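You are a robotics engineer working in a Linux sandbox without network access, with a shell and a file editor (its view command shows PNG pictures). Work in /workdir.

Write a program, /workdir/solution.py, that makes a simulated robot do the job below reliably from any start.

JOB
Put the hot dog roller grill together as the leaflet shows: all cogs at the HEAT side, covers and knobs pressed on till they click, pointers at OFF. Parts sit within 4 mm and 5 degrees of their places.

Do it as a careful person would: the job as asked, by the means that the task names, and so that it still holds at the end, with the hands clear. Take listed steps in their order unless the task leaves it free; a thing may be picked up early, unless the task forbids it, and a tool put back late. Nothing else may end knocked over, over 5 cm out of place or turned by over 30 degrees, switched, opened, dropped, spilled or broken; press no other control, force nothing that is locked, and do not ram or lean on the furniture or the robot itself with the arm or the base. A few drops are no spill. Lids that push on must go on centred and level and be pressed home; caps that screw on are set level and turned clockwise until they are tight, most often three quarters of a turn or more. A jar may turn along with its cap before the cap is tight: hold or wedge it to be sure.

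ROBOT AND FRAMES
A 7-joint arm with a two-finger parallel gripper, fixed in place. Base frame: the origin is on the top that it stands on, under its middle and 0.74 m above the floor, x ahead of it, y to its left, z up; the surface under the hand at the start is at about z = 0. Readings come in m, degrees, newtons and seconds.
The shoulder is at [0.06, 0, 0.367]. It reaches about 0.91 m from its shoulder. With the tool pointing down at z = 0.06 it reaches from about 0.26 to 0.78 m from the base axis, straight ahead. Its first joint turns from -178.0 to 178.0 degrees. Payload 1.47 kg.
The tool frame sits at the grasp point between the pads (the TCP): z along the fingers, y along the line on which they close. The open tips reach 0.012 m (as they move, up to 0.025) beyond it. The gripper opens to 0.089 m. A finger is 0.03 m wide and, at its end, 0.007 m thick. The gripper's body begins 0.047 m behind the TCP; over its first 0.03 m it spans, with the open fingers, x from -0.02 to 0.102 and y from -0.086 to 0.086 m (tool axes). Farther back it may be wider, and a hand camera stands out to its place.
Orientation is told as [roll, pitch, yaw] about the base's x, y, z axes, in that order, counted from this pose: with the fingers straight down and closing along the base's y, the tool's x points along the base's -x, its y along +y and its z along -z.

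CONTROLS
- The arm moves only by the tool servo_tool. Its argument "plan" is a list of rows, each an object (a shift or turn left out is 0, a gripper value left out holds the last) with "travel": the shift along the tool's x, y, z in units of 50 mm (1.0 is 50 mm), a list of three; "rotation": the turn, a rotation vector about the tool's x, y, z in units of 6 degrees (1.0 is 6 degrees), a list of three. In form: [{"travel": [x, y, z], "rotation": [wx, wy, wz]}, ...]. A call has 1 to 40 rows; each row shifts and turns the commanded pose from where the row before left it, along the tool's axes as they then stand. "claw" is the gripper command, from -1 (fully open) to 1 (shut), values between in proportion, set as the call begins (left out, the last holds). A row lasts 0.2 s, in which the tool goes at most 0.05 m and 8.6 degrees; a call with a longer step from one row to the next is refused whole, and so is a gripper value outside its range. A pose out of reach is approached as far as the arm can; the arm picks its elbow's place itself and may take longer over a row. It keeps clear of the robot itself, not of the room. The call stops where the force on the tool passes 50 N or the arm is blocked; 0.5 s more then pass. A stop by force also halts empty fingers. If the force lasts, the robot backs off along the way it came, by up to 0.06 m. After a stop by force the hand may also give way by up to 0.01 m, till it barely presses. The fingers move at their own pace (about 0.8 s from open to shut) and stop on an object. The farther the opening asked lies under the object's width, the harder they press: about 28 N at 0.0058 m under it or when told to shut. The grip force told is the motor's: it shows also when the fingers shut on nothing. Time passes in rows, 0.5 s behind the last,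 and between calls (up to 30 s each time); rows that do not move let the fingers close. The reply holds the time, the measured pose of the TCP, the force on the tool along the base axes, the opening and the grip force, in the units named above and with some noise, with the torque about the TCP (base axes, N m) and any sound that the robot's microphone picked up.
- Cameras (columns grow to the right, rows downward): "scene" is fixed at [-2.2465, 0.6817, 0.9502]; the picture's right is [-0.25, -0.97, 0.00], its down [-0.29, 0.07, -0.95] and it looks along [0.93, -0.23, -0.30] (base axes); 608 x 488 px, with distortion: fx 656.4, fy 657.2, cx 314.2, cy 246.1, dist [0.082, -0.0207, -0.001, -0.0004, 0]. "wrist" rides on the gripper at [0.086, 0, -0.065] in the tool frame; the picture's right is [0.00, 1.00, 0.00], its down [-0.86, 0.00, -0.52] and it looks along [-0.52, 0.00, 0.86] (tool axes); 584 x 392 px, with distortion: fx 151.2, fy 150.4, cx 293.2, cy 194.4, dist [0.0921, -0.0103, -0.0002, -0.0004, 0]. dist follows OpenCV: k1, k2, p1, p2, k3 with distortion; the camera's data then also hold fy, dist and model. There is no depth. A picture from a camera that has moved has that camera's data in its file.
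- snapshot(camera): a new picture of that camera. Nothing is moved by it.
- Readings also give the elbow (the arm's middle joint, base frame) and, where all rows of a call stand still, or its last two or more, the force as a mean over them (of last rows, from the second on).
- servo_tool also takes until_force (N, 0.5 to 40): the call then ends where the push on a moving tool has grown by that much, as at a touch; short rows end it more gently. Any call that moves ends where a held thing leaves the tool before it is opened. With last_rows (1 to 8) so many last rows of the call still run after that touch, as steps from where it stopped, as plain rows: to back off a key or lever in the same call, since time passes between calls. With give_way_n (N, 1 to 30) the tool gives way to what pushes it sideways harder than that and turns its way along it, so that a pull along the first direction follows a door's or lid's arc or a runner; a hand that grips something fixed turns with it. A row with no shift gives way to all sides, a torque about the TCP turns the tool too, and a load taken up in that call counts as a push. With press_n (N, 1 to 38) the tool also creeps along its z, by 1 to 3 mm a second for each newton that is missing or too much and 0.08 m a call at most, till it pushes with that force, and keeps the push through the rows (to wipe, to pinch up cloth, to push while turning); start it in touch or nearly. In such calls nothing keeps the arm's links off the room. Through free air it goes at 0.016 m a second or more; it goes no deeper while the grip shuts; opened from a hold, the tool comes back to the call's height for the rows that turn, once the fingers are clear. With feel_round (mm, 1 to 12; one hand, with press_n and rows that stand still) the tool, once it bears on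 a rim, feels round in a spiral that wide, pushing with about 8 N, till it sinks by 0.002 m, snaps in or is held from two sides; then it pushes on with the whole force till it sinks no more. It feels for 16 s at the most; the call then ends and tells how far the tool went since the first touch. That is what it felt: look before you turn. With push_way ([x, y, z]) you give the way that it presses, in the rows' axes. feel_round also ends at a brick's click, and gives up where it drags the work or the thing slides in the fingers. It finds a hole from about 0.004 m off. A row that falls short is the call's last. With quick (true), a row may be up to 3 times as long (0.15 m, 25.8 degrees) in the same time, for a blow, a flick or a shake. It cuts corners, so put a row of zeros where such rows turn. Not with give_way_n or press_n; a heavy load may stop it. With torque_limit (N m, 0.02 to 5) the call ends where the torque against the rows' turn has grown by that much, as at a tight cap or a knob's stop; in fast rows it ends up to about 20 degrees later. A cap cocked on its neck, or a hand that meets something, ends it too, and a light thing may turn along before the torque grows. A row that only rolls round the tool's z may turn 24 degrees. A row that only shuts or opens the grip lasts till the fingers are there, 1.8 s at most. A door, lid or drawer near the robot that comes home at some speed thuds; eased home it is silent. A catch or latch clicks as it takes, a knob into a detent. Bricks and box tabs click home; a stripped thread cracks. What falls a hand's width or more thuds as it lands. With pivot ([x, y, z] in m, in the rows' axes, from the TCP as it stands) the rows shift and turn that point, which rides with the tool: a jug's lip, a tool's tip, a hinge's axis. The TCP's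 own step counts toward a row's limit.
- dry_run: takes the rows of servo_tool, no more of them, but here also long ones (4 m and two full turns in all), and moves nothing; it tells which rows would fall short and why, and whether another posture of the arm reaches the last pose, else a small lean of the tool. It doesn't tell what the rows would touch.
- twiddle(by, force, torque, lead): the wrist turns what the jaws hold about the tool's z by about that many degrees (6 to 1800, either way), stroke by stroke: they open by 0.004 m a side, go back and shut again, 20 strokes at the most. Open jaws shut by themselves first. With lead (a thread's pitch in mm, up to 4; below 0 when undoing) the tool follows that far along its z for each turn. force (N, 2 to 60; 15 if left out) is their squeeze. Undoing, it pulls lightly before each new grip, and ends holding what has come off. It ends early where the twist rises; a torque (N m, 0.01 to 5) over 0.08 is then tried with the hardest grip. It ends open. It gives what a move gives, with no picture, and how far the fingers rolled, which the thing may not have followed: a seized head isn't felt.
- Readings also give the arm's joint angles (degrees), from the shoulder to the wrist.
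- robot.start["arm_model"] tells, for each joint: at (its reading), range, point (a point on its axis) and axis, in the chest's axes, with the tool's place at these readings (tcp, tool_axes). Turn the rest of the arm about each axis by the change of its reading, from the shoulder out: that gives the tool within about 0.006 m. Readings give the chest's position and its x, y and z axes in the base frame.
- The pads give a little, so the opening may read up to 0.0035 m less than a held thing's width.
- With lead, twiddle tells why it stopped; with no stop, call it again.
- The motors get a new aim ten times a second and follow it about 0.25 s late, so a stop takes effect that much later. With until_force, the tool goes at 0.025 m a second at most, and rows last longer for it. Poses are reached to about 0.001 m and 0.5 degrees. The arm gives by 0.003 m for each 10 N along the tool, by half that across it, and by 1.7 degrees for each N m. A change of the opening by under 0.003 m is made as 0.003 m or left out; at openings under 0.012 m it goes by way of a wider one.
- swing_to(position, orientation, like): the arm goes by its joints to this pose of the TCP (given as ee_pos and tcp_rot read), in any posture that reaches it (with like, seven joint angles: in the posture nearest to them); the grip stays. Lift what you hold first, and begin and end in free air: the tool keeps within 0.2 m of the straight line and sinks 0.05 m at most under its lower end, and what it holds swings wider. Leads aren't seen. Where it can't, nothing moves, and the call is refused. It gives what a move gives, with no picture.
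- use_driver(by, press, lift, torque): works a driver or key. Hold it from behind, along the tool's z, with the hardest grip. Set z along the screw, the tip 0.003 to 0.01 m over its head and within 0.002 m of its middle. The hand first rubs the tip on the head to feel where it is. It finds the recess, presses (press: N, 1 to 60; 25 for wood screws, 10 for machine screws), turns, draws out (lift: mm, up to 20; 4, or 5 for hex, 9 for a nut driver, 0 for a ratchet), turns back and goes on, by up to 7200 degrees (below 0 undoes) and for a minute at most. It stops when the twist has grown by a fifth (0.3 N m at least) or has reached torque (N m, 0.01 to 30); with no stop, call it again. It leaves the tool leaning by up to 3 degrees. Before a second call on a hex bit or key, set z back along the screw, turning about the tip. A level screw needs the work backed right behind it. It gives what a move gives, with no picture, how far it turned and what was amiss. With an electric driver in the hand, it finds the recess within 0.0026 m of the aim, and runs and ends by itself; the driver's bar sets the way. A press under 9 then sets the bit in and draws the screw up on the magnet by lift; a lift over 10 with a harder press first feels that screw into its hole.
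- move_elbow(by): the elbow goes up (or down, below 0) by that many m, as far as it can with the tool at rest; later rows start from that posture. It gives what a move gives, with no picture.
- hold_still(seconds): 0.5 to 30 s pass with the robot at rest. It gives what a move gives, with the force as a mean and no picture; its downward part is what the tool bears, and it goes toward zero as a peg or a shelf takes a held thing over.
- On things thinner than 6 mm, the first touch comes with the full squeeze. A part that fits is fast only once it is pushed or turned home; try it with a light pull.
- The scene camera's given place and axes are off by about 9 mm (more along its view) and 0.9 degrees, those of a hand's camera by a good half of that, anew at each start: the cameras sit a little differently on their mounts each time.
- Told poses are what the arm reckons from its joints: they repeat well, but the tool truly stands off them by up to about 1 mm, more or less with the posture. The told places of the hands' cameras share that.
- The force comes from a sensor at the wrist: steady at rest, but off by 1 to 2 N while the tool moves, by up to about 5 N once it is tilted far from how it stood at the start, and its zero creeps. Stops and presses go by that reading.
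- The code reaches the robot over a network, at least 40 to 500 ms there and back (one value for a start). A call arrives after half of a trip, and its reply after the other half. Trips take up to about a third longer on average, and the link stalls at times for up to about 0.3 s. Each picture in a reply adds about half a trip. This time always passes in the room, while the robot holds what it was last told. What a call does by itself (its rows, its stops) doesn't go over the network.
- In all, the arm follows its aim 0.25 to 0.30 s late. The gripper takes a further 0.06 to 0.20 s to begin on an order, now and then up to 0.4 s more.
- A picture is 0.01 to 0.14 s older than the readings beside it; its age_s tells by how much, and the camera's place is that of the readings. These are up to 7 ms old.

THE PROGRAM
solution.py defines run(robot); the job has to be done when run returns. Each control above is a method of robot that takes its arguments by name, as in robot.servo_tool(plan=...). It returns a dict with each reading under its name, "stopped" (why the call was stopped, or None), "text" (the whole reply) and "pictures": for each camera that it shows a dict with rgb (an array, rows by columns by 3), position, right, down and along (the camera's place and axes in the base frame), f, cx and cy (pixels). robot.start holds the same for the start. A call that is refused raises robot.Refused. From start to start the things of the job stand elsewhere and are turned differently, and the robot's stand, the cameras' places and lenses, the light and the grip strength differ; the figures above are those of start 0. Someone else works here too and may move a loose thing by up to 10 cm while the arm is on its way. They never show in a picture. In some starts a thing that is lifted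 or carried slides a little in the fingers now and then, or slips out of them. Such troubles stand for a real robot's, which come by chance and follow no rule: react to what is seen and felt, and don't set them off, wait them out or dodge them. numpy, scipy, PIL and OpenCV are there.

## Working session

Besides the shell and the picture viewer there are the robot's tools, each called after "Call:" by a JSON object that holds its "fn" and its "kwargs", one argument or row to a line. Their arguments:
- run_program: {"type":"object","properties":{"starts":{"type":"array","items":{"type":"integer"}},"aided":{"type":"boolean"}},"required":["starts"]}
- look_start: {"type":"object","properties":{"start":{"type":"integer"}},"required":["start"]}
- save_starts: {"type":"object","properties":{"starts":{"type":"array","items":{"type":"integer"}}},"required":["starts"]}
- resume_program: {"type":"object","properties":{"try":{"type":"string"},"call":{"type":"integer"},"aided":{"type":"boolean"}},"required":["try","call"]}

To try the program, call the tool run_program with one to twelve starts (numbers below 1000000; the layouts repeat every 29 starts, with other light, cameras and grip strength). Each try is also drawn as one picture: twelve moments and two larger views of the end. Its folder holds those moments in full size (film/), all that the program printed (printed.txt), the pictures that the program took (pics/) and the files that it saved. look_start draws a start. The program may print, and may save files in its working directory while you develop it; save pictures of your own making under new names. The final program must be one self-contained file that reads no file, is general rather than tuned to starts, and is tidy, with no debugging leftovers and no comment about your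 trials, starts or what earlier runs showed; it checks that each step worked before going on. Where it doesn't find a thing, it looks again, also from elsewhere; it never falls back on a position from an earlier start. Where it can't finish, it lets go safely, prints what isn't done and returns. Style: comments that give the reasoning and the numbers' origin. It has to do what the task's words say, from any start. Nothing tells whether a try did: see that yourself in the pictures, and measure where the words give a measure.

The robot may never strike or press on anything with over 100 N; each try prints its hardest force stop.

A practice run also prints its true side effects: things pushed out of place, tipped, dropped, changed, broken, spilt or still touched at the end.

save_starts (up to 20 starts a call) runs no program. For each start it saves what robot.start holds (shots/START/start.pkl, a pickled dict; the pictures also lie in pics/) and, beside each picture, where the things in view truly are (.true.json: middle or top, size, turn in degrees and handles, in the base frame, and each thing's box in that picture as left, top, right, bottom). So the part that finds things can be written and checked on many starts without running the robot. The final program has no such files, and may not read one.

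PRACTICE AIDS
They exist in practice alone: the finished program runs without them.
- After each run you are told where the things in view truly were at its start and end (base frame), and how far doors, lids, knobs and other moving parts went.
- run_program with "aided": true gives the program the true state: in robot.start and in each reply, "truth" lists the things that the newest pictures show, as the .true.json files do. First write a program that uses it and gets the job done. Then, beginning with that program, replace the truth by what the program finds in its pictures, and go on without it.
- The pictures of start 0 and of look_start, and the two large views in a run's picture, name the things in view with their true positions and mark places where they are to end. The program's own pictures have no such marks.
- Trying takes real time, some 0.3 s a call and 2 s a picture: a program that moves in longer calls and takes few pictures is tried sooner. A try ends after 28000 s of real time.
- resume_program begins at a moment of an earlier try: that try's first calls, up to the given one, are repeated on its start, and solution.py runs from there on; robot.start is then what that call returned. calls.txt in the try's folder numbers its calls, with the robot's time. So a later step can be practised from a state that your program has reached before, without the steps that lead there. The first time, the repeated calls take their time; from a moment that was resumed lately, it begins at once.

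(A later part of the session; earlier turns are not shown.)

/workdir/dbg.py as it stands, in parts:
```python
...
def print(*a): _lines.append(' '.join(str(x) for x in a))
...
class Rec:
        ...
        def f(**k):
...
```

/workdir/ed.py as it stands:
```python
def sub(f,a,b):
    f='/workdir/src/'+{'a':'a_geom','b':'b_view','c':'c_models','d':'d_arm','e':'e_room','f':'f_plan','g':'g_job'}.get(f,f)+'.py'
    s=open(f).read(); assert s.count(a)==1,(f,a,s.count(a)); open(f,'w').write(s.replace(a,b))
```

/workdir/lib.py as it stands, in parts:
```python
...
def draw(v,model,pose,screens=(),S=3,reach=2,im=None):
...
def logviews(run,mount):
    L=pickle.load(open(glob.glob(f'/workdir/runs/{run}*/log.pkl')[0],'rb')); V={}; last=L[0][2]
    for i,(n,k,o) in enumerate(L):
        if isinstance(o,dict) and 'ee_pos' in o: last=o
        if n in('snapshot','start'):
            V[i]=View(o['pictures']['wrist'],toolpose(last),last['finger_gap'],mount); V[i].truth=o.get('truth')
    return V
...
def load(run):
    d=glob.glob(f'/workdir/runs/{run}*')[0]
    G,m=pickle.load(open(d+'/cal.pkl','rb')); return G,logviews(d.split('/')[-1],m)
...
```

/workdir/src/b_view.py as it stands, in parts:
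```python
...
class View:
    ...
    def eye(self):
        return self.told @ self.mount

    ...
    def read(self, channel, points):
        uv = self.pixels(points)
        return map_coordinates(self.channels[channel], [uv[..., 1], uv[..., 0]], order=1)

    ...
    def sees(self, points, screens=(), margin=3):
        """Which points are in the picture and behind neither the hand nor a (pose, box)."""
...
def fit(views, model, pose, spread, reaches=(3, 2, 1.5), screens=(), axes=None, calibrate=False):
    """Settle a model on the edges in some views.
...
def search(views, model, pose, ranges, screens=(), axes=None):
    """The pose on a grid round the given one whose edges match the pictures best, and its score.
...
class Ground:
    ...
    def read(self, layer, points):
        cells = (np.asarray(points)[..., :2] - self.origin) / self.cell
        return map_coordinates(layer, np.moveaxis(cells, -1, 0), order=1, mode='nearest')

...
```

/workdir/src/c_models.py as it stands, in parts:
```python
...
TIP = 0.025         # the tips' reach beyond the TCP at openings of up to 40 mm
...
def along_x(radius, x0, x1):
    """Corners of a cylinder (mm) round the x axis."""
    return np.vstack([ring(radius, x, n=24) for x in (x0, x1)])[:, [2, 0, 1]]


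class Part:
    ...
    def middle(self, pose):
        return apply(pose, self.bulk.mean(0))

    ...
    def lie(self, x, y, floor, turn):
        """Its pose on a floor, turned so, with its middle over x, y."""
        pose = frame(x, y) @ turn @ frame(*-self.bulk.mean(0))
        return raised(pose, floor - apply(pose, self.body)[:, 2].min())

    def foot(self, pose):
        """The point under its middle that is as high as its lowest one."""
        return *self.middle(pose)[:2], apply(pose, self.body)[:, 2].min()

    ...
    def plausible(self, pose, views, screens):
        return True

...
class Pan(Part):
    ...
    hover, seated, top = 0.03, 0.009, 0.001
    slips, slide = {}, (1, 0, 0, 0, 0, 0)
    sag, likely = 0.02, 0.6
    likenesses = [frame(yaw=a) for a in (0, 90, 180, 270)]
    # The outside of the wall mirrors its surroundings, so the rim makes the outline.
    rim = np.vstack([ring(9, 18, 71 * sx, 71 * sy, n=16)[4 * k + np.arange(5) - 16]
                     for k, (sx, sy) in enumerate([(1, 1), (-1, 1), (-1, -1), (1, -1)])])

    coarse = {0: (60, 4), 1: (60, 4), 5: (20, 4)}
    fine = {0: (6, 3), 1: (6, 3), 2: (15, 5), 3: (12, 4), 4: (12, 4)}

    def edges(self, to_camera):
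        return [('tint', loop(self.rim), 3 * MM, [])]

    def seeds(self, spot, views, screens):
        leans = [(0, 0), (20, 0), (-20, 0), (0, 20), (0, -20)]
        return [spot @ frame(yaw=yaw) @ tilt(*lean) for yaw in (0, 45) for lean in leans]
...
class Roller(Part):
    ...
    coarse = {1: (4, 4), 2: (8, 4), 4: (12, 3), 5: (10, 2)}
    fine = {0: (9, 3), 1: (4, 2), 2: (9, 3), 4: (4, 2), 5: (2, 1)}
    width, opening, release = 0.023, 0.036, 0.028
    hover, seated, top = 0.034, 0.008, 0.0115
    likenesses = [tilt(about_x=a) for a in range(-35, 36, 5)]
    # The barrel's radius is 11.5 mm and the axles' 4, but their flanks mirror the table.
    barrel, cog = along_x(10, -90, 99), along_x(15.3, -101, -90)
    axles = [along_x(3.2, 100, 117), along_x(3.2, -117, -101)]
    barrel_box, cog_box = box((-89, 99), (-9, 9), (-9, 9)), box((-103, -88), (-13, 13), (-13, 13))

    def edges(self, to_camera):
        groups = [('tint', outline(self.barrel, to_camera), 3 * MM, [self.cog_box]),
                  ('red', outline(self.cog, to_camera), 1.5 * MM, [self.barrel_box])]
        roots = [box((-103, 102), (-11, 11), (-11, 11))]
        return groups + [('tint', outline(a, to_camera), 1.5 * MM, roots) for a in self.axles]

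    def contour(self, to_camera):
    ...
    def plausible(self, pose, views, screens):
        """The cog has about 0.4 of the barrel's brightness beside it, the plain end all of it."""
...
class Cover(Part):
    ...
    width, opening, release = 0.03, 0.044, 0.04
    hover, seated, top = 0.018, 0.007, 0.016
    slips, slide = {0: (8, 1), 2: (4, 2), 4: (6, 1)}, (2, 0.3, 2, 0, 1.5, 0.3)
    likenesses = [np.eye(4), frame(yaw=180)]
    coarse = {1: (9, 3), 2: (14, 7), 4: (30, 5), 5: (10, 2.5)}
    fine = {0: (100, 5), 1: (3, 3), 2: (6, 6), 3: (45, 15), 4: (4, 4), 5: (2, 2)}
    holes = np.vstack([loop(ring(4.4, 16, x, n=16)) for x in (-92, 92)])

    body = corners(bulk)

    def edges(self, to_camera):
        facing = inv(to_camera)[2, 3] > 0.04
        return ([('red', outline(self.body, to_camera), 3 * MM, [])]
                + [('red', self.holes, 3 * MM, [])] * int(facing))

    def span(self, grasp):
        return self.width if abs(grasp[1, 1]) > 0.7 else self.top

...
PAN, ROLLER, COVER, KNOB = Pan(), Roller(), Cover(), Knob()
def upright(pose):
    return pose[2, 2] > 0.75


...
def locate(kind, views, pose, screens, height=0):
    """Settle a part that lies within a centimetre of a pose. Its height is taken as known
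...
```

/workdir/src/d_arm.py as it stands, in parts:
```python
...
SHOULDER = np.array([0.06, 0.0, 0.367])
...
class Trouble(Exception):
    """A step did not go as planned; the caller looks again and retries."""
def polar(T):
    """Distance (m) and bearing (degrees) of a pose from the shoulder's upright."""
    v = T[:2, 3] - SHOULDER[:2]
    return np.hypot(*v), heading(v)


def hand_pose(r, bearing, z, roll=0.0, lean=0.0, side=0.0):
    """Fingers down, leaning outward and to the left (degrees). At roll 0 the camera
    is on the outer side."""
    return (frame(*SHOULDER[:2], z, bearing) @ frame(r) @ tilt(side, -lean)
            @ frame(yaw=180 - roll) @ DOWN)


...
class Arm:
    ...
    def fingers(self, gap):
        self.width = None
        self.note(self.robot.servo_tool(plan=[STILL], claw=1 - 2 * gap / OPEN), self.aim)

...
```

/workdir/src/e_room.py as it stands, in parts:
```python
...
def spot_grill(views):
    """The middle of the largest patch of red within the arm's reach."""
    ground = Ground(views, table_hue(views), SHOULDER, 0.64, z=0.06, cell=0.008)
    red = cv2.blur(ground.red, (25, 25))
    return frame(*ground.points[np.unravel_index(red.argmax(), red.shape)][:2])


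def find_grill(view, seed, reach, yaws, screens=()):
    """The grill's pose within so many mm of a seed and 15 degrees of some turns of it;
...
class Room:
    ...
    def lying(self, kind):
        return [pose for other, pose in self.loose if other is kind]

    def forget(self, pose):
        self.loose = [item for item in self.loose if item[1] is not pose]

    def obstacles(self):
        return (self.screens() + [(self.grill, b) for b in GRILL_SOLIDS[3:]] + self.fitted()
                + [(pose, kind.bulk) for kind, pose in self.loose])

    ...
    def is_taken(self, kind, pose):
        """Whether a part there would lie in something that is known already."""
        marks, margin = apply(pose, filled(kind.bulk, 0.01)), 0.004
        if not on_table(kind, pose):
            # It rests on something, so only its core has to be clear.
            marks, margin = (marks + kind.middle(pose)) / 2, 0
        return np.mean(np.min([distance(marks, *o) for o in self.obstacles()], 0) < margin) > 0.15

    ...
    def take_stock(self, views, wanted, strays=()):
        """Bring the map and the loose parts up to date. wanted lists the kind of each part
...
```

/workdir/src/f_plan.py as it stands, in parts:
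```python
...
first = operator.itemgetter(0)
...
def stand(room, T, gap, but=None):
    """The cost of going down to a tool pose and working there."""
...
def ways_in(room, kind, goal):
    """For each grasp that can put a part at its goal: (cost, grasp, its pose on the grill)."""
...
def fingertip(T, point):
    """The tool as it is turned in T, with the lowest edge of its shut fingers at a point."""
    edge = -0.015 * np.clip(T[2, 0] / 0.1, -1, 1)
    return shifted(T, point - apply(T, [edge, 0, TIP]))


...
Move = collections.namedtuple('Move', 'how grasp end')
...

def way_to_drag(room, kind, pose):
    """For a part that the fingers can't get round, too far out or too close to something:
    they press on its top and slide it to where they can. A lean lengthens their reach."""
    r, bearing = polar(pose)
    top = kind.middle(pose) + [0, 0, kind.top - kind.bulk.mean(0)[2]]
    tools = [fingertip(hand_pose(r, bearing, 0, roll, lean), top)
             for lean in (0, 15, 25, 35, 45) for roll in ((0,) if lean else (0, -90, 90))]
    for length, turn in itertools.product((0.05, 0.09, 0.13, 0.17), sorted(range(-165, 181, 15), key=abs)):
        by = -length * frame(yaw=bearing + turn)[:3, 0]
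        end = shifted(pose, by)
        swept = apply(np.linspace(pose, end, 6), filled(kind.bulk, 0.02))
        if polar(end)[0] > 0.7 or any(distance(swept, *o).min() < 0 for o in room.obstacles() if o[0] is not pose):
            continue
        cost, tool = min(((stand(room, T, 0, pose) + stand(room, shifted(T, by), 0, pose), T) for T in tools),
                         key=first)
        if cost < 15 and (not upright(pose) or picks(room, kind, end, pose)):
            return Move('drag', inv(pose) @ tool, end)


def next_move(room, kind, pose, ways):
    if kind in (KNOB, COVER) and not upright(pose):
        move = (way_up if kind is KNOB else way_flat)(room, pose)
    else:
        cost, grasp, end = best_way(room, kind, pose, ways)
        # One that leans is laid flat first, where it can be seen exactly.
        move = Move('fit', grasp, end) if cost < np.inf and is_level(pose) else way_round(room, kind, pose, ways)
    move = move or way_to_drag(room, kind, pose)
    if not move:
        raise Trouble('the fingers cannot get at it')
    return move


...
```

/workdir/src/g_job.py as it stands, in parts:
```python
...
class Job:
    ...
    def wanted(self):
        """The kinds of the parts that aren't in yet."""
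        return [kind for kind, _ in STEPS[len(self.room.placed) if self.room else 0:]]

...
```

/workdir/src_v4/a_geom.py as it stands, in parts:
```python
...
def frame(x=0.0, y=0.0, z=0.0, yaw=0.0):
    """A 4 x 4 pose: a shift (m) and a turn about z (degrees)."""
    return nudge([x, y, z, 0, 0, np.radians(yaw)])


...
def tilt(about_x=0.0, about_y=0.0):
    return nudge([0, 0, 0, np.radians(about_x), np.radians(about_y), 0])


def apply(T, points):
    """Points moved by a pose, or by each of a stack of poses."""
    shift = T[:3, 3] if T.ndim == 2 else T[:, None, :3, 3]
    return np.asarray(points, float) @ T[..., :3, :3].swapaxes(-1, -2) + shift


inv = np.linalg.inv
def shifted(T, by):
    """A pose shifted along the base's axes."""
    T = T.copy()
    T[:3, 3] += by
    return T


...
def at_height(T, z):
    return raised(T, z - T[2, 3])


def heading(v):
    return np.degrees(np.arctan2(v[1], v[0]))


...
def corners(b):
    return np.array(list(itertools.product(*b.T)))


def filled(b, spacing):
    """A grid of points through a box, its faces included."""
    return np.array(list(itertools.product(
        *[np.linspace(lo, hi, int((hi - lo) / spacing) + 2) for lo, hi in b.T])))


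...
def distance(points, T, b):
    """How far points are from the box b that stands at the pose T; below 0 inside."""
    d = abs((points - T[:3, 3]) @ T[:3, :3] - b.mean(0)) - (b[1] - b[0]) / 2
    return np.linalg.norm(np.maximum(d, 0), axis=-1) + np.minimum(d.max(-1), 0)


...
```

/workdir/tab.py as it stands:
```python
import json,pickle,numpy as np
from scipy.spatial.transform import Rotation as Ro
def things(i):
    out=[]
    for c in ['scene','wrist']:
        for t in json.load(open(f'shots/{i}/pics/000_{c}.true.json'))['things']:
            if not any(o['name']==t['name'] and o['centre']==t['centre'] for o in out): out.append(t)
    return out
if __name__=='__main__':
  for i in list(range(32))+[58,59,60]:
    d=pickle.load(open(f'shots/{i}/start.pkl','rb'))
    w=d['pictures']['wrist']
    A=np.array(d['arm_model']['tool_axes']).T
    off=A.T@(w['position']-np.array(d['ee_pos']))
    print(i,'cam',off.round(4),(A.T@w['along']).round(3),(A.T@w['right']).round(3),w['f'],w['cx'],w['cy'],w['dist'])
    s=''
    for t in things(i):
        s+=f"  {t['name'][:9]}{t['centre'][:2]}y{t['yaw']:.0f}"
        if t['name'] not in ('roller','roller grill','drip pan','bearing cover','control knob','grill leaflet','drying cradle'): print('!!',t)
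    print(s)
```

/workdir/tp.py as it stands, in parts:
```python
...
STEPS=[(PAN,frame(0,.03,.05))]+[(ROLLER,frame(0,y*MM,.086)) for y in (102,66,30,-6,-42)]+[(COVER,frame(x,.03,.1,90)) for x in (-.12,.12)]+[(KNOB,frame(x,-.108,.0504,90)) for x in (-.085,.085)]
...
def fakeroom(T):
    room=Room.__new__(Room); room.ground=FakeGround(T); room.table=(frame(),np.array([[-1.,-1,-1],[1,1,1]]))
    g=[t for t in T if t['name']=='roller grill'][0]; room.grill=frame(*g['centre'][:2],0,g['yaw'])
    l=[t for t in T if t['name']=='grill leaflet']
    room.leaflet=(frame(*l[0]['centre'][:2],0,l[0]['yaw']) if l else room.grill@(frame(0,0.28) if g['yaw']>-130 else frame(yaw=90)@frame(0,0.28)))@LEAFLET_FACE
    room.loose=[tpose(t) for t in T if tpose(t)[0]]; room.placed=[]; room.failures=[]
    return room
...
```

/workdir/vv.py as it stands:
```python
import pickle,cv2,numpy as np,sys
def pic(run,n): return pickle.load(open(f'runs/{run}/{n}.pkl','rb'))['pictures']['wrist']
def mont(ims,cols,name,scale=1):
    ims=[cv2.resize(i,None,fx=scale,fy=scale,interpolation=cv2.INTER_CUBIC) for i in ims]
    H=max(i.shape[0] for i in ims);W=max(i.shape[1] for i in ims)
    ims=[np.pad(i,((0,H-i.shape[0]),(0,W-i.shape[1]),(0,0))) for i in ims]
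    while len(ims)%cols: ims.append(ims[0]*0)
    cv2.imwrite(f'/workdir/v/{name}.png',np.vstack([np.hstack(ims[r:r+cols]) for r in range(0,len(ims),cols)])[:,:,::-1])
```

View /workdir/v/b.png

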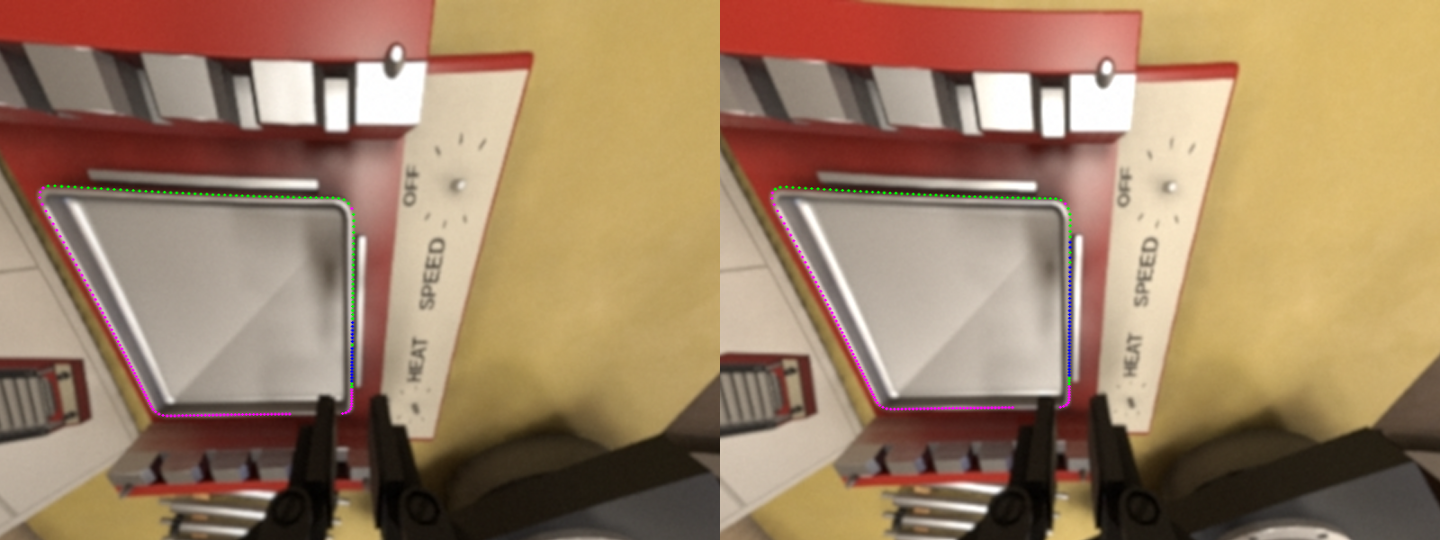

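```bash
cd /workdir && python3 - <<'E'
from ed import sub
sub('c','''        pose, share = locate(self, [view], pose, screens, height=2)
        return pose if share > 0.6 else None''','''        # Before the dark paint its outline reads a pixel too large, which the height takes up.
        found, share = locate(self, [view], pose, screens, height=2)
        return at_height(found, pose[2, 3]) if share > 0.6 else None''')
sub('d','np.arccos(min(-z, 1))','np.arccos(np.clip(-z, -1, 1))')
sub('c','''            if kind.plausible(pose, views, screens):
                found.append((pose, share))
    return sorted(found, key=lambda f: -f[1])
''','''            if (len(showing(kind, views, pose, screens, 0.35)) > 1 and kind.middle(pose)[2] > 0.004
                    and kind.plausible(pose, views, screens)):
                found.append((pose, share))
    return sorted(found, key=lambda f: -f[1])
''')
sub('c','''        marks = apply(pose, filled(kind.bulk, 0.02))
        near = sorted((v for v in views if v.sees(marks, screens).mean() > 0.55),
                      key=lambda v: np.linalg.norm(v.eye[:3, 3] - pose[:3, 3]))[:3]
''','''        near = showing(kind, views, pose, screens, 0.55)[:3]
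''')
sub('c','''def detect(kind''','''def showing(kind, views, pose, screens, least):
    """The views that show at least some share of a part, the nearest first."""
    marks = apply(pose, filled(kind.bulk, 0.02))
    return sorted((v for v in views if v.sees(marks, screens).mean() > least),
                  key=lambda v: np.linalg.norm(v.eye[:3, 3] - pose[:3, 3]))


def detect(kind''')
sub('e','''        self.failures = []      # tool poses that did not work
''','''        self.failures = []      # tool poses that did not work
        self.mirages = []       # poses at which a close look found no part
''')
sub('e','''    def take_stock(self, views, wanted, strays=()):
        """Bring the map and the loose parts up to date. wanted lists the kind of each part
        that isn't in yet; strays are of the first of these kinds."""''','''    def take_stock(self, views, wanted, middle=SHOULDER, reach=1.0, strays=()):
        """Bring the map up to date, and the loose parts within some reach of a point. wanted
        lists the kind of each part that isn't in yet; strays are of the first of these kinds."""''')
sub('e','''            for p, sh in found: print(''','''            found = [(T, share) for T, share in found if np.hypot(*(T[:3, 3] - middle)[:2]) < reach]
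            for p, sh in found: print(''')
sub('e','''            for pose, _ in sorted(found, key=lambda f: -f[1]):
''','''            for pose, _ in sorted(found, key=lambda f: self.doubt(f[0]) - f[1]):
''')
sub('e','''    def stray(self''','''    def doubt(self, pose):
        return sum(0.3 for T in self.mirages if np.linalg.norm((T - pose)[:3, 3]) < 0.012)

    def stray(self''')
sub('e','''        return [(pose, share) for pose, share in found
                if share > max(kind.likely, 0.55) and not self.is_taken(kind, pose)][:1]''','''        return [(pose, share) for pose, share in found
                if share - self.doubt(pose) / 3 > max(kind.likely, 0.55) and not self.is_taken(kind, pose)][:1]''')
sub('g','''        near = room.grill if around is None else around
        room.take_stock(views, self.wanted, room.stray(views, *STEPS[len(room.placed)], near[:3, 3]))
''','''        kind, goal = STEPS[len(room.placed)]
        near = room.grill if around is None else around
        strays = room.stray(views, kind, goal, near[:3, 3]) if self.missing(kind) else ()
        room.take_stock(views, self.wanted, middle, reach + 0.1, strays)
''')
sub('g','''            if len(room.lying(kind)) == self.wanted.count(kind):
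''','''            if not self.missing(kind):
''')
sub('g','''    # ------------------------------------------------------------ looking
''','''    def missing(self, kind):
        return len(self.room.lying(kind)) < self.wanted.count(kind)

    # ------------------------------------------------------------ looking
''')
sub('g','''            self.room.forget(pose)
            raise Trouble('it is not where''','''            self.room.forget(pose)
            self.room.mirages.append(pose)
            raise Trouble('it is not where''')
sub('g','''            arm.fingers(kind.opening)
            raise Trouble('the fingers missed it')''','''            arm.fingers(kind.opening)
            room.mirages += [pose] * (arm.gap < 0.001)
            raise Trouble('the fingers missed it')''')
sub('g','''            arm.fingers(kind.opening)
            room.mirages += [pose] * (arm.gap < 0.001)
''','''            room.mirages.append(pose)
            arm.fingers(kind.opening)
''')
sub('e','# poses at which a close look found no part','# poses at which a close look or the fingers found no part')
E
sed -i 's/room.failures=\[\]/room.failures=[]; room.mirages=[]/' tp.py
cat > t33.py <<'E'
# planner on parts that lie close to the grill
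from tp import *
rng=np.random.default_rng(int(sys.argv[1])); stats=collections.Counter()
for i in range(int(sys.argv[1]),29,2):
    T=things(i)
    if not any(t['name']=='roller grill' for t in T): continue
    for kind,n in ((ROLLER,3),(ROLLER,5),(COVER,6),(COVER,7),(KNOB,8),(KNOB,9),(PAN,0)):
        if kind.name[-4:] not in sys.argv[2] and kind.name[-3:] not in sys.argv[2]: continue
        room=fakeroom([t for t in T if t['name'] not in ('drip pan',)]); room.placed=STEPS[:n]
        room.loose=[l for l in room.loose if l[0] is KNOB and kind is not KNOB]
        cr=[(frame(*t['centre'][:2],0.01,t['yaw']),np.outer([-.5,.5],t['size'])) for t in T if t['name']=='drying cradle']
        for _ in range(2000):
            side=-1 if kind is ROLLER or n==6 else 1
            x,y=(side*rng.uniform(0.1,0.22),rng.uniform(-0.12,0.2)) if kind is not KNOB else (rng.uniform(-0.2,0.22),rng.uniform(-0.22,-0.05))
            yaw=rng.choice([90,90,0])+rng.normal()*15
            if kind is ROLLER: p=frame(x,y,0.0135,yaw+180*rng.integers(2))
            elif kind is COVER: p=COVER.lie(x,y,0,frame(yaw=yaw)@tilt(90*(rng.random()<0.3)))
            elif kind is PAN: p=frame(rng.uniform(0.2,0.26),y,0,yaw)
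            else: p=KNOB.lie(x,y,0,frame(yaw=rng.uniform(0,360))@tilt(0,rng.choice([0,0,95,180])))
            p=room.grill@p; m=apply(p,filled(kind.bulk,0.01))
            if min(distance(m,*o).min() for o in room.obstacles()+cr)>0.0005: break
        else: continue
        room.loose.append((kind,p)); ways=ways_in(room,kind,STEPS[n][1]); t0=time.time(); seq=[]; g=(inv(room.grill)@p)
        for k in range(4):
            try: m=next_move(room,kind,p,ways)
            except Trouble: seq.append('FAIL'); break
            seq.append(m.how)
            if m.how!='drag': break
            p[:]=m.end
        stats[kind.name[-4:],' '.join(seq)]+=1
        if seq[-1] in('FAIL','drag'): print(i,kind.name,(g[:2,3]*1000).round(),round(heading(g[:,0])),round(g[2,2],1),'base',(p[:2,3]*1000).round(),seq,round(time.time()-t0),flush=True)
print(sorted(stats.items()))
E
time (python3 t33.py 0 "ller over pan" & python3 t33.py 1 "ller over knob"; wait)
```

```text
0 roller [-161. -112.] 91 1.0 base [213.  56.] ['FAIL'] 1
0 roller [-166.  -26.] 82 1.0 base [267. 123.] ['FAIL'] 2
1 bearing cover [180.  26.] 100 1.0 base [ 308. -397.] ['FAIL'] 4
0 bearing cover [-174.  -65.] 94 0.0 base [235.  99.] ['FAIL'] 2
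2 bearing cover [131. 152.] -13 0.0 base [651. -21.] ['FAIL'] 1
1 control knob [-115. -172.] -152 1.0 base [  91. -117.] ['FAIL'] 3
4 bearing cover [-174.   -1.] 87 0.0 base [298. 286.] ['FAIL'] 4
3 roller [-163.  -72.] -77 1.0 base [ 203. -102.] ['FAIL'] 1
3 bearing cover [-190.  -70.] 89 0.0 base [208. -75.] ['FAIL'] 1
6 bearing cover [158. -57.] 94 1.0 base [ 246. -140.] ['FAIL'] 3
3 control knob [-131. -216.] -13 1.0 base [  58. -124.] ['FAIL'] 2
8 roller [-156.  -84.] 97 1.0 base [223. -18.] ['FAIL'] 1
10 bearing cover [-157. -111.] 101 1.0 base [228.  42.] ['FAIL'] 1
12 roller [-163.  -49.] 100 1.0 base [233. 280.] ['FAIL'] 4
12 roller [-151.  -63.] 91 1.0 base [220. 269.] ['FAIL'] 4
12 bearing cover [-105.  156.] 1 1.0 base [438. 219.] ['FAIL'] 1
12 bearing cover [185. -77.] 105 0.0 base [200. -67.] ['FAIL'] 1
7 control knob [-164. -157.] 89 -0.1 base [138. -92.] ['FAIL'] 1
16 bearing cover [-171.  -22.] 87 0.0 base [270. 428.] ['FAIL'] 4
16 bearing cover [160. -89.] 88 1.0 base [180. 103.] ['FAIL'] 0
9 control knob [-174. -127.] -148 -0.1 base [139.  49.] ['FAIL'] 0
18 bearing cover [-170.   56.] 94 1.0 base [369. 381.] ['FAIL'] 2
11 bearing cover [159. -17.] 86 1.0 base [ 341. -100.] ['FAIL'] 2
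20 roller [-165.   11.] 92 1.0 base [230. 131.] ['FAIL'] 2
20 bearing cover [-185.  -63.] 94 1.0 base [170.  84.] ['FAIL'] 0
24 roller [-162.  -12.] 94 1.0 base [501. 152.] ['FAIL'] 1
24 roller [-156.  120.] -95 1.0 base [589.  53.] ['FAIL'] 1
24 bearing cover [ 175. -110.] 90 0.0 base [191. -11.] ['FAIL'] 0
26 bearing cover [169. -23.] 85 1.0 base [ 271. -360.] ['FAIL'] 3
[((' pan', 'fit'), 15), (('ller', 'FAIL'), 8), (('ller', 'drag fit'), 8), (('ller', 'fit'), 14), (('over', 'FAIL'), 13), (('over', 'drag drag park'), 3), (('over', 'drag fit'), 4), (('over', 'drag park'), 2), (('over', 'fit'), 6), (('over', 'park'), 2)]
15 control knob [   5. -207.] 137 -0.1 base [123. 221.] ['FAIL'] 2
17 control knob [ 175. -177.] -52 -0.1 base [ 131. -128.] ['FAIL'] 1
19 roller [-176.   57.] 99 1.0 base [370. 291.] ['FAIL'] 3
19 bearing cover [-155.   -3.] 87 1.0 base [310. 270.] ['FAIL'] 4
19 control knob [  -0. -156.] -9 1.0 base [157. 115.] ['FAIL'] 3
19 control knob [   5. -209.] -36 1.0 base [104. 110.] ['FAIL'] 2
21 roller [-171.  -81.] -101 1.0 base [ 185. -120.] ['FAIL'] 1
21 bearing cover [-135.  166.] 0 0.0 base [ 435. -139.] ['FAIL'] 1
23 bearing cover [-158. -102.] 97 1.0 base [241. 102.] ['FAIL'] 2
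25 control knob [-162. -199.] -8 1.0 base [138. -17.] ['FAIL'] 1
27 bearing cover [-154.   44.] 89 0.0 base [326. -48.] ['FAIL'] 1
27 control knob [-168. -147.] 39 -1.0 base [136. -27.] ['FAIL'] 1
[(('knob', 'FAIL'), 10), (('knob', 'fit'), 13), (('knob', 'park'), 5), (('ller', 'FAIL'), 3), (('ller', 'drag fit'), 7), (('ller', 'fit'), 18), (('over', 'FAIL'), 7), (('over', 'drag fit'), 9), (('over', 'drag park'), 2), (('over', 'fit'), 6), (('over', 'park'), 4)]
real	4m36.941s
user	6m58.004s
sys	0m6.331s
```

```bash
cd /workdir && python3 - <<'E'
from ed import sub
s=open('src/f_plan.py').read()
i=s.index('def way_to_drag('); j=s.index('def next_move(')
s=s[:i]+'''def drag_tools(room, kind, pose):
    """The best few (cost, tool pose) for pressing on a part's top. A lean lengthens the reach,
    and beside the grill the hand has to be square with it."""
    rise = kind.top - kind.bulk.mean(0)[2] if upright(pose) else 0.015
    tools = []
    for along in (0, -0.07, 0.07) if kind.size[0] > 0.18 else (0,):
        top = shifted(pose, kind.middle(pose) - pose[:3, 3] + along * pose[:3, 0] + [0, 0, rise])
        r, bearing = polar(top)
        square = (bearing - heading(room.grill[:, 0])) % 90
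        for way in itertools.product((0, -90, 90, *(square + np.arange(-180, 180, 90))),
                                     (0, -15, 15, -30, 25, 35, -45, 45), (0, -15, 15, -30, 30)):
            T = fingertip(hand_pose(r, bearing, 0, *way), top[:3, 3])
            tools.append((stand(room, T, 0, pose) + 50 * abs(along), T))
    return sorted(tools, key=first)[:12]


def way_to_drag(room, kind, pose):
    """For a part that the fingers can't get round, too far out or too close to something:
    they press on its top and slide it to where they can."""
    tools, marks = drag_tools(room, kind, pose), filled(kind.bulk, 0.02)
    level = kind.lie(*kind.foot(pose), frame(yaw=heading(pose[:, 0])))
    grasps = [like @ grasp for grasp, _ in kind.grasps() for like in kind.likenesses]
    options = []
    for length, turn in itertools.product((0.05, 0.09, 0.13, 0.17, 0.21), range(-165, 181, 15)):
        by = -length * frame(yaw=polar(pose)[1] + turn)[:3, 0]
        swept = apply(np.linspace(pose, shifted(pose, by), 8), marks)
        gaps = np.min([distance(swept, *o) for o in room.obstacles() if o[0] is not pose], 0)
        if gaps.min() > min(gaps[0].min(), 0) - 0.002 and polar(shifted(pose, by))[0] < 0.7:
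            # What isn't bare, and is neither known nor in its shade, may be the cradle.
            unknown = ((gaps > 0.02) & (distance(swept, pose, kind.bulk) > 0.015)
                       & (room.ground.read(room.ground.bare.view(np.uint8), swept) == 0))
            options.append((length + abs(turn) / 5000 + 2 * unknown.mean(), by))
    for bound, (_, by) in itertools.product((12, 40), sorted(options, key=first)):
        cost, tool = min(((cost + stand(room, shifted(T, by), 0, pose), T) for cost, T in tools), key=first)
        if cost < bound + 3 and any(stand(room, shifted(level, by) @ grasp, kind.opening, pose) < bound
                                    for grasp in grasps[::1 + len(grasps) // 40]):
            if all(stand(room, shifted(tool, k * by), 0, pose) < np.inf for k in (0.25, 0.5, 0.75)):
                return Move('drag', inv(pose) @ tool, shifted(pose, by))


'''+s[j:]
open('src/f_plan.py','w').write(s)
sub('f','''    edge = -0.015 * np.clip(T[2, 0] / 0.1, -1, 1)
    return shifted(T, point - apply(T, [edge, 0, TIP]))''','''    edge = [-0.015, -0.007] * np.clip(T[2, :2] / 0.1, -1, 1)
    return shifted(T, point - apply(T, [*edge, TIP]))''')
sub('c','''    barrel_box, cog_box =''','''    body = along_x(13.5, -100, 100)
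    barrel_box, cog_box =''')
sub('c','''    coarse = {0: (60, 4)''','''    body = corners(bulk)
    coarse = {0: (60, 4)''')
E
time (python3 t33.py 0 "ller over" & python3 t33.py 1 "ller over knob"; wait)
```

```text
1 control knob [-115. -172.] -152 1.0 base [  91. -117.] ['FAIL'] 8
3 control knob [-131. -216.] -13 1.0 base [  58. -124.] ['FAIL'] 9
7 control knob [-164. -157.] 89 -0.1 base [138. -92.] ['FAIL'] 8
15 control knob [   5. -207.] 137 -0.1 base [123. 221.] ['FAIL'] 12
[(('ller', 'drag fit'), 14), (('ller', 'fit'), 16), (('over', 'drag fit'), 12), (('over', 'drag park'), 7), (('over', 'fit'), 6), (('over', 'park'), 5)]
17 control knob [ 175. -177.] -52 -0.1 base [  39. -172.] ['drag', 'drag', 'drag', 'drag'] 6
19 control knob [  -0. -156.] -9 1.0 base [157. 115.] ['FAIL'] 8
19 control knob [   5. -209.] -36 1.0 base [104. 110.] ['FAIL'] 9
25 control knob [-162. -199.] -8 1.0 base [138. -17.] ['FAIL'] 6
27 control knob [-168. -147.] 39 -1.0 base [136. -27.] ['FAIL'] 5
[(('knob', 'FAIL'), 8), (('knob', 'drag drag drag drag'), 1), (('knob', 'drag park'), 1), (('knob', 'fit'), 13), (('knob', 'park'), 5), (('ller', 'drag fit'), 10), (('ller', 'fit'), 18), (('over', 'drag fit'), 13), (('over', 'drag park'), 5), (('over', 'fit'), 6), (('over', 'park'), 4)]
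real	7m42.137s
user	12m10.113s
sys	0m6.049s
```

```bash
cd /workdir && python3 - <<'E'
from ed import sub
sub('f',"and polar(shifted(pose, by))[0] < 0.7:","and 0.24 < polar(shifted(pose, by))[0] < 0.7:")
E
for f in runs/02[5-9]*/trace.txt runs/03*/trace.txt; do echo -n "$(basename $(dirname $f)) "; grep -E "^first|^grill" $f | awk '/^first/{printf "%.2f ", $2} /^grill/{n=split($0,a,"]"); split(a[2],b," "); printf "/%s  ", b[2]}'; echo; done | tr '\n' ';'
cat > t34.py <<'E'
from lib import *
ims=[]
for run in sys.argv[1:]:
    G,m=pickle.load(open(glob.glob(f'runs/{run}*/cal.pkl')[0],'rb')); V=logviews(run,np.eye(4)); V.pop(0); S=list(V.values())[:7]
    seed=spot_grill(S[:4]); g,sh=find_grill(S[3],seed,60,range(0,360,30))
    print(run,'seed',((inv(G)@seed)[:3,3]*1000).round(),'first',((inv(G)@g)[:3,3]*1000).round(),round(heading((inv(G)@g)[:,0]),1),round(sh,2),'mount',(m[:3,3]*1000).round(1),Rotation.from_matrix(m[:3,:3]).as_rotvec(degrees=True).round(1))
    for v in S[4:]:
        pose = search([v], grill_edges, g, {0: (21, 3), 1: (21, 3), 2: (10, 5), 5: (2, 2)})[0]
        q,s=fit([v], grill_edges, pose, (10, 10, 10, 0, 0, 2)); print('   ',((inv(G)@q)[:3,3]*1000).round(),round(heading((inv(G)@q)[:,0]),1),round(s,2))
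    ims.append(draw(S[3],grill_edges,g,S=1))
mont(ims,2,'b')
E
python3 t34.py 027_start50 $(ls -d runs/*start76 | tail -1 | cut -d/ -f2)
```

```text
025_start36 ;026_start30 0.82 /0.88  ;026_start33 0.96 /0.95  ;026_start35 0.95 /0.95  ;026_start36 0.96 /0.96  ;027_start30 0.79 /0.88  ;027_start33 0.96 /0.95  ;027_start35 0.95 /0.94  ;027_start39 0.66 /0.9  ;027_start44 0.81 /0.93  ;027_start50 0.72 /0.44  0.87 /0.9  ;027_start54 0.93 /0.94  ;027_start57 0.96 /0.91  ;028_start62 0.96 /0.95  ;028_start64 0.91 /0.93  ;028_start65 0.92 /0.9  ;028_start66 0.87 /0.91  ;028_start70 0.98 /0.94  ;028_start76 0.67 /0.56  ;029_start65 0.96 /0.88  ;030_start65 0.96 /0.88  ;031_start65 0.96 /0.88  ;032_start65 0.95 /0.88  ;033_start65 0.95 /0.89  ;034_start2 0.96 /0.94  ;035_start87 0.89 /0.92  ;035_start88 0.76 /0.89  ;035_start92 0.93 /0.97  ;035_start93 0.97 /0.93  ;027_start50 seed [-19.  30.   0.] first [-26.   2.   9.] 0.3 0.72 mount [-1.8 -0.7  9.4] [-0.5  0.   0.3]
    [-4.  6.  7.] 0.2 0.95
    [-24.   3.   7.] 0.2 0.64
    [-5. -4. 18.] 0.3 0.47
028_start76 seed [ 6. 23.  0.] first [16.  0. 14.] -0.5 0.67 mount [ 1.2 -3.9  3.7] [-0.2  0.7 -0.7]
    [ -8. -16.   5.] -1.0 0.88
    [13. -3.  5.] -1.0 0.6
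    [-2.  4.  5.] -1.0 0.95
```

```bash
cd /workdir && ls && wc -l src/* dbg.py && cat build.sh && cat dbg.py
```

```text
__pycache__
ba0.py
base0.py
base1.py
build.sh
cal2.pkl
cal2b.pkl
dbg.py
dr.py
dr2.py
e1.py
e10.py
e2.py
e3.py
e4.py
e5.py
e6.py
e7.py
e8.py
e9.py
ed.py
ex.sh
geo.py
h2.npy
inj.py
k0.py
kin0.py
lib.py
m2.py
meas.py
old_arm.py
pics
pp.sh
runs
shots
sm.sh
solution.py
src
src_v1
src_v2
src_v3
src_v4
start0
t1.py
t10.py
t11.py
t12.py
t13.py
t14.py
t15.py
t16.py
t17.py
t18.py
t19.py
t2.py
t20.py
t21.py
t22.py
t23.py
t24.py
t25.py
t26.py
t27.py
t28.py
t29.py
t3.py
t30.py
t31.py
t32.py
t33.py
t34.py
t4.py
t5.py
t6.py
t7.py
t8.py
t9.py
tab.py
tp.py
tr.sh
tw.py
tw2.py
tw3.py
v
vv.py
   103 src/a_geom.py
   328 src/b_view.py
   454 src/c_models.py
   197 src/d_arm.py
   152 src/e_room.py
   329 src/f_plan.py
   458 src/g_job.py
    61 dbg.py
  2082 total
cd /workdir; cat src/[a-y]_*.py dbg.py > solution.py; python3 -m py_compile solution.py


# ==== development only
import pickle as _pk, time as _tm, builtins as _bi
_lines=[]
def print(*a): _lines.append(' '.join(str(x) for x in a))
def wrap(d): return (d+180)%360-180
def _f(v,n=1,s=1): return '['+' '.join(f'{x*s:.{n}f}' for x in v)+']'
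class Rec:
    def __init__(s,r):
        s._r=r; s.start=r.start; s.Refused=r.Refused; s.log=[('start',{},r.start)]; s.truth=r.start.get('truth')
    def __getattr__(s,n):
        def f(**k):
            try: out=getattr(s._r,n)(**k)
            except s.Refused as e:
                s.log.append((n,k,str(e))); print(f'  #{len(s.log)-1} {n} REFUSED',e); raise
            s.log.append((n,k,out))
            if out.get('truth'): s.truth=out['truth']
            kk=' '.join(f"{a[:5]}={len(b) if a=='plan' else (round(b,2) if isinstance(b,float) else b)}" for a,b in k.items() if a not in('position','orientation','like'))
            if n=='snapshot': print(f'  #{len(s.log)-1} snap')
            elif 'ee_pos' in out:
                known=('time_s','ee_pos','tcp_rot','force','moment','finger_gap','grasp_force','joint angles','elbow','chest position','chest axes','text','pictures','truth','stopped','mean force')
                st=(out['stopped'] or '').replace('the force on the tool changed by as much as was asked','TOUCH').split('; the commanded')[0]
                print(f'  #{len(s.log)-1} {n[:5]}',kk,'t%.0f'%out['time_s'],_f(out['ee_pos'],1,1000),_f(out['tcp_rot']),'F'+_f(out['force']),'M'+_f(out['moment'],2),'g%.1f'%(out['finger_gap']*1000),'q'+_f(out['joint angles'],0),st,{a:b for a,b in out.items() if a not in known and not a.startswith(('joints allow','stopped in'))} or '')
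            else: print(f'  #{len(s.log)-1} {n}',out.get('text','')[:300])
            return out
        return f
_run=run
def run(robot):
    r=Rec(robot)
    try: _run(r)
    finally:
        _pk.dump(r.log,open('log.pkl','wb'))
        print('cpu',_tm.process_time())
        open('trace.txt','w').write('\n'.join(_lines)+'\n')
def _err(r,kind,pose,axes=None):
    """truth minus estimate, in the part's (or given) axes"""
    T=[t for t in (r.truth or []) if t['name']==kind.name]
    if not T: return ''
    c=apply(pose,kind.bulk.mean(0))
    t=min(T,key=lambda t:np.linalg.norm(np.array(t['centre'])-c))
    R=(pose if axes is None else axes)[:3,:3]
    a=wrap(t['yaw']+(90 if kind in(COVER,KNOB) else 0)-heading(pose[:,0])); per={PAN:90,COVER:180}.get(kind,360); a=(a+per/2)%per-per/2
    return 'TRUE'+_f(R.T@(np.array(t['centre'])-c),1,1000)+f' yaw{a:.1f} tilt{t["tilt"]}'
def _drop(job):
    arm=job.arm; k,g=job.held; p=(arm.tool@g)[:3,3]; arm.robot.hold_still(seconds=1); arm.look()
    T=sorted([t for t in arm.robot.truth or [] if t['name']==k.name],key=lambda t:np.hypot(*(t['centre']-p)[:2]))
    print('  DROPPED',k.name,'from',_f(p,0,1000),'grill frame',_f(apply(inv(job.room.grill),p),0,1000),[(t['centre'],t['yaw'],t['tilt'],t['foot_top_z']) for t in T[:2]])
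def _final(job):
    job.arm.look(); T=job.arm.robot.truth or []
    g=[t for t in T if t['name']=='roller grill']
    if not g: return
    G=frame(*g[0]['centre'][:2],0,g[0]['yaw']); out=[]; bad=0
    for kind,goal in STEPS:
        c=kind.middle(G@goal); C=[t for t in T if t['name']==kind.name]
        if not C: out.append('?'); bad+=1; continue
        t=min(C,key=lambda t:np.linalg.norm(t['centre']-c)); d=(t['centre']-c)*1000
        per={PAN:90,COVER:180}.get(kind,360); a=(t['yaw']-g[0]['yaw']+per/2)%per-per/2
        bad+=np.linalg.norm(d)>3.5 or abs(a)>4 or d[2]>0.9
        out.append(f'{np.linalg.norm(d):.0f}/{a:.0f}')
    print('FINAL','BAD' if bad else 'ok',' '.join(out))
```

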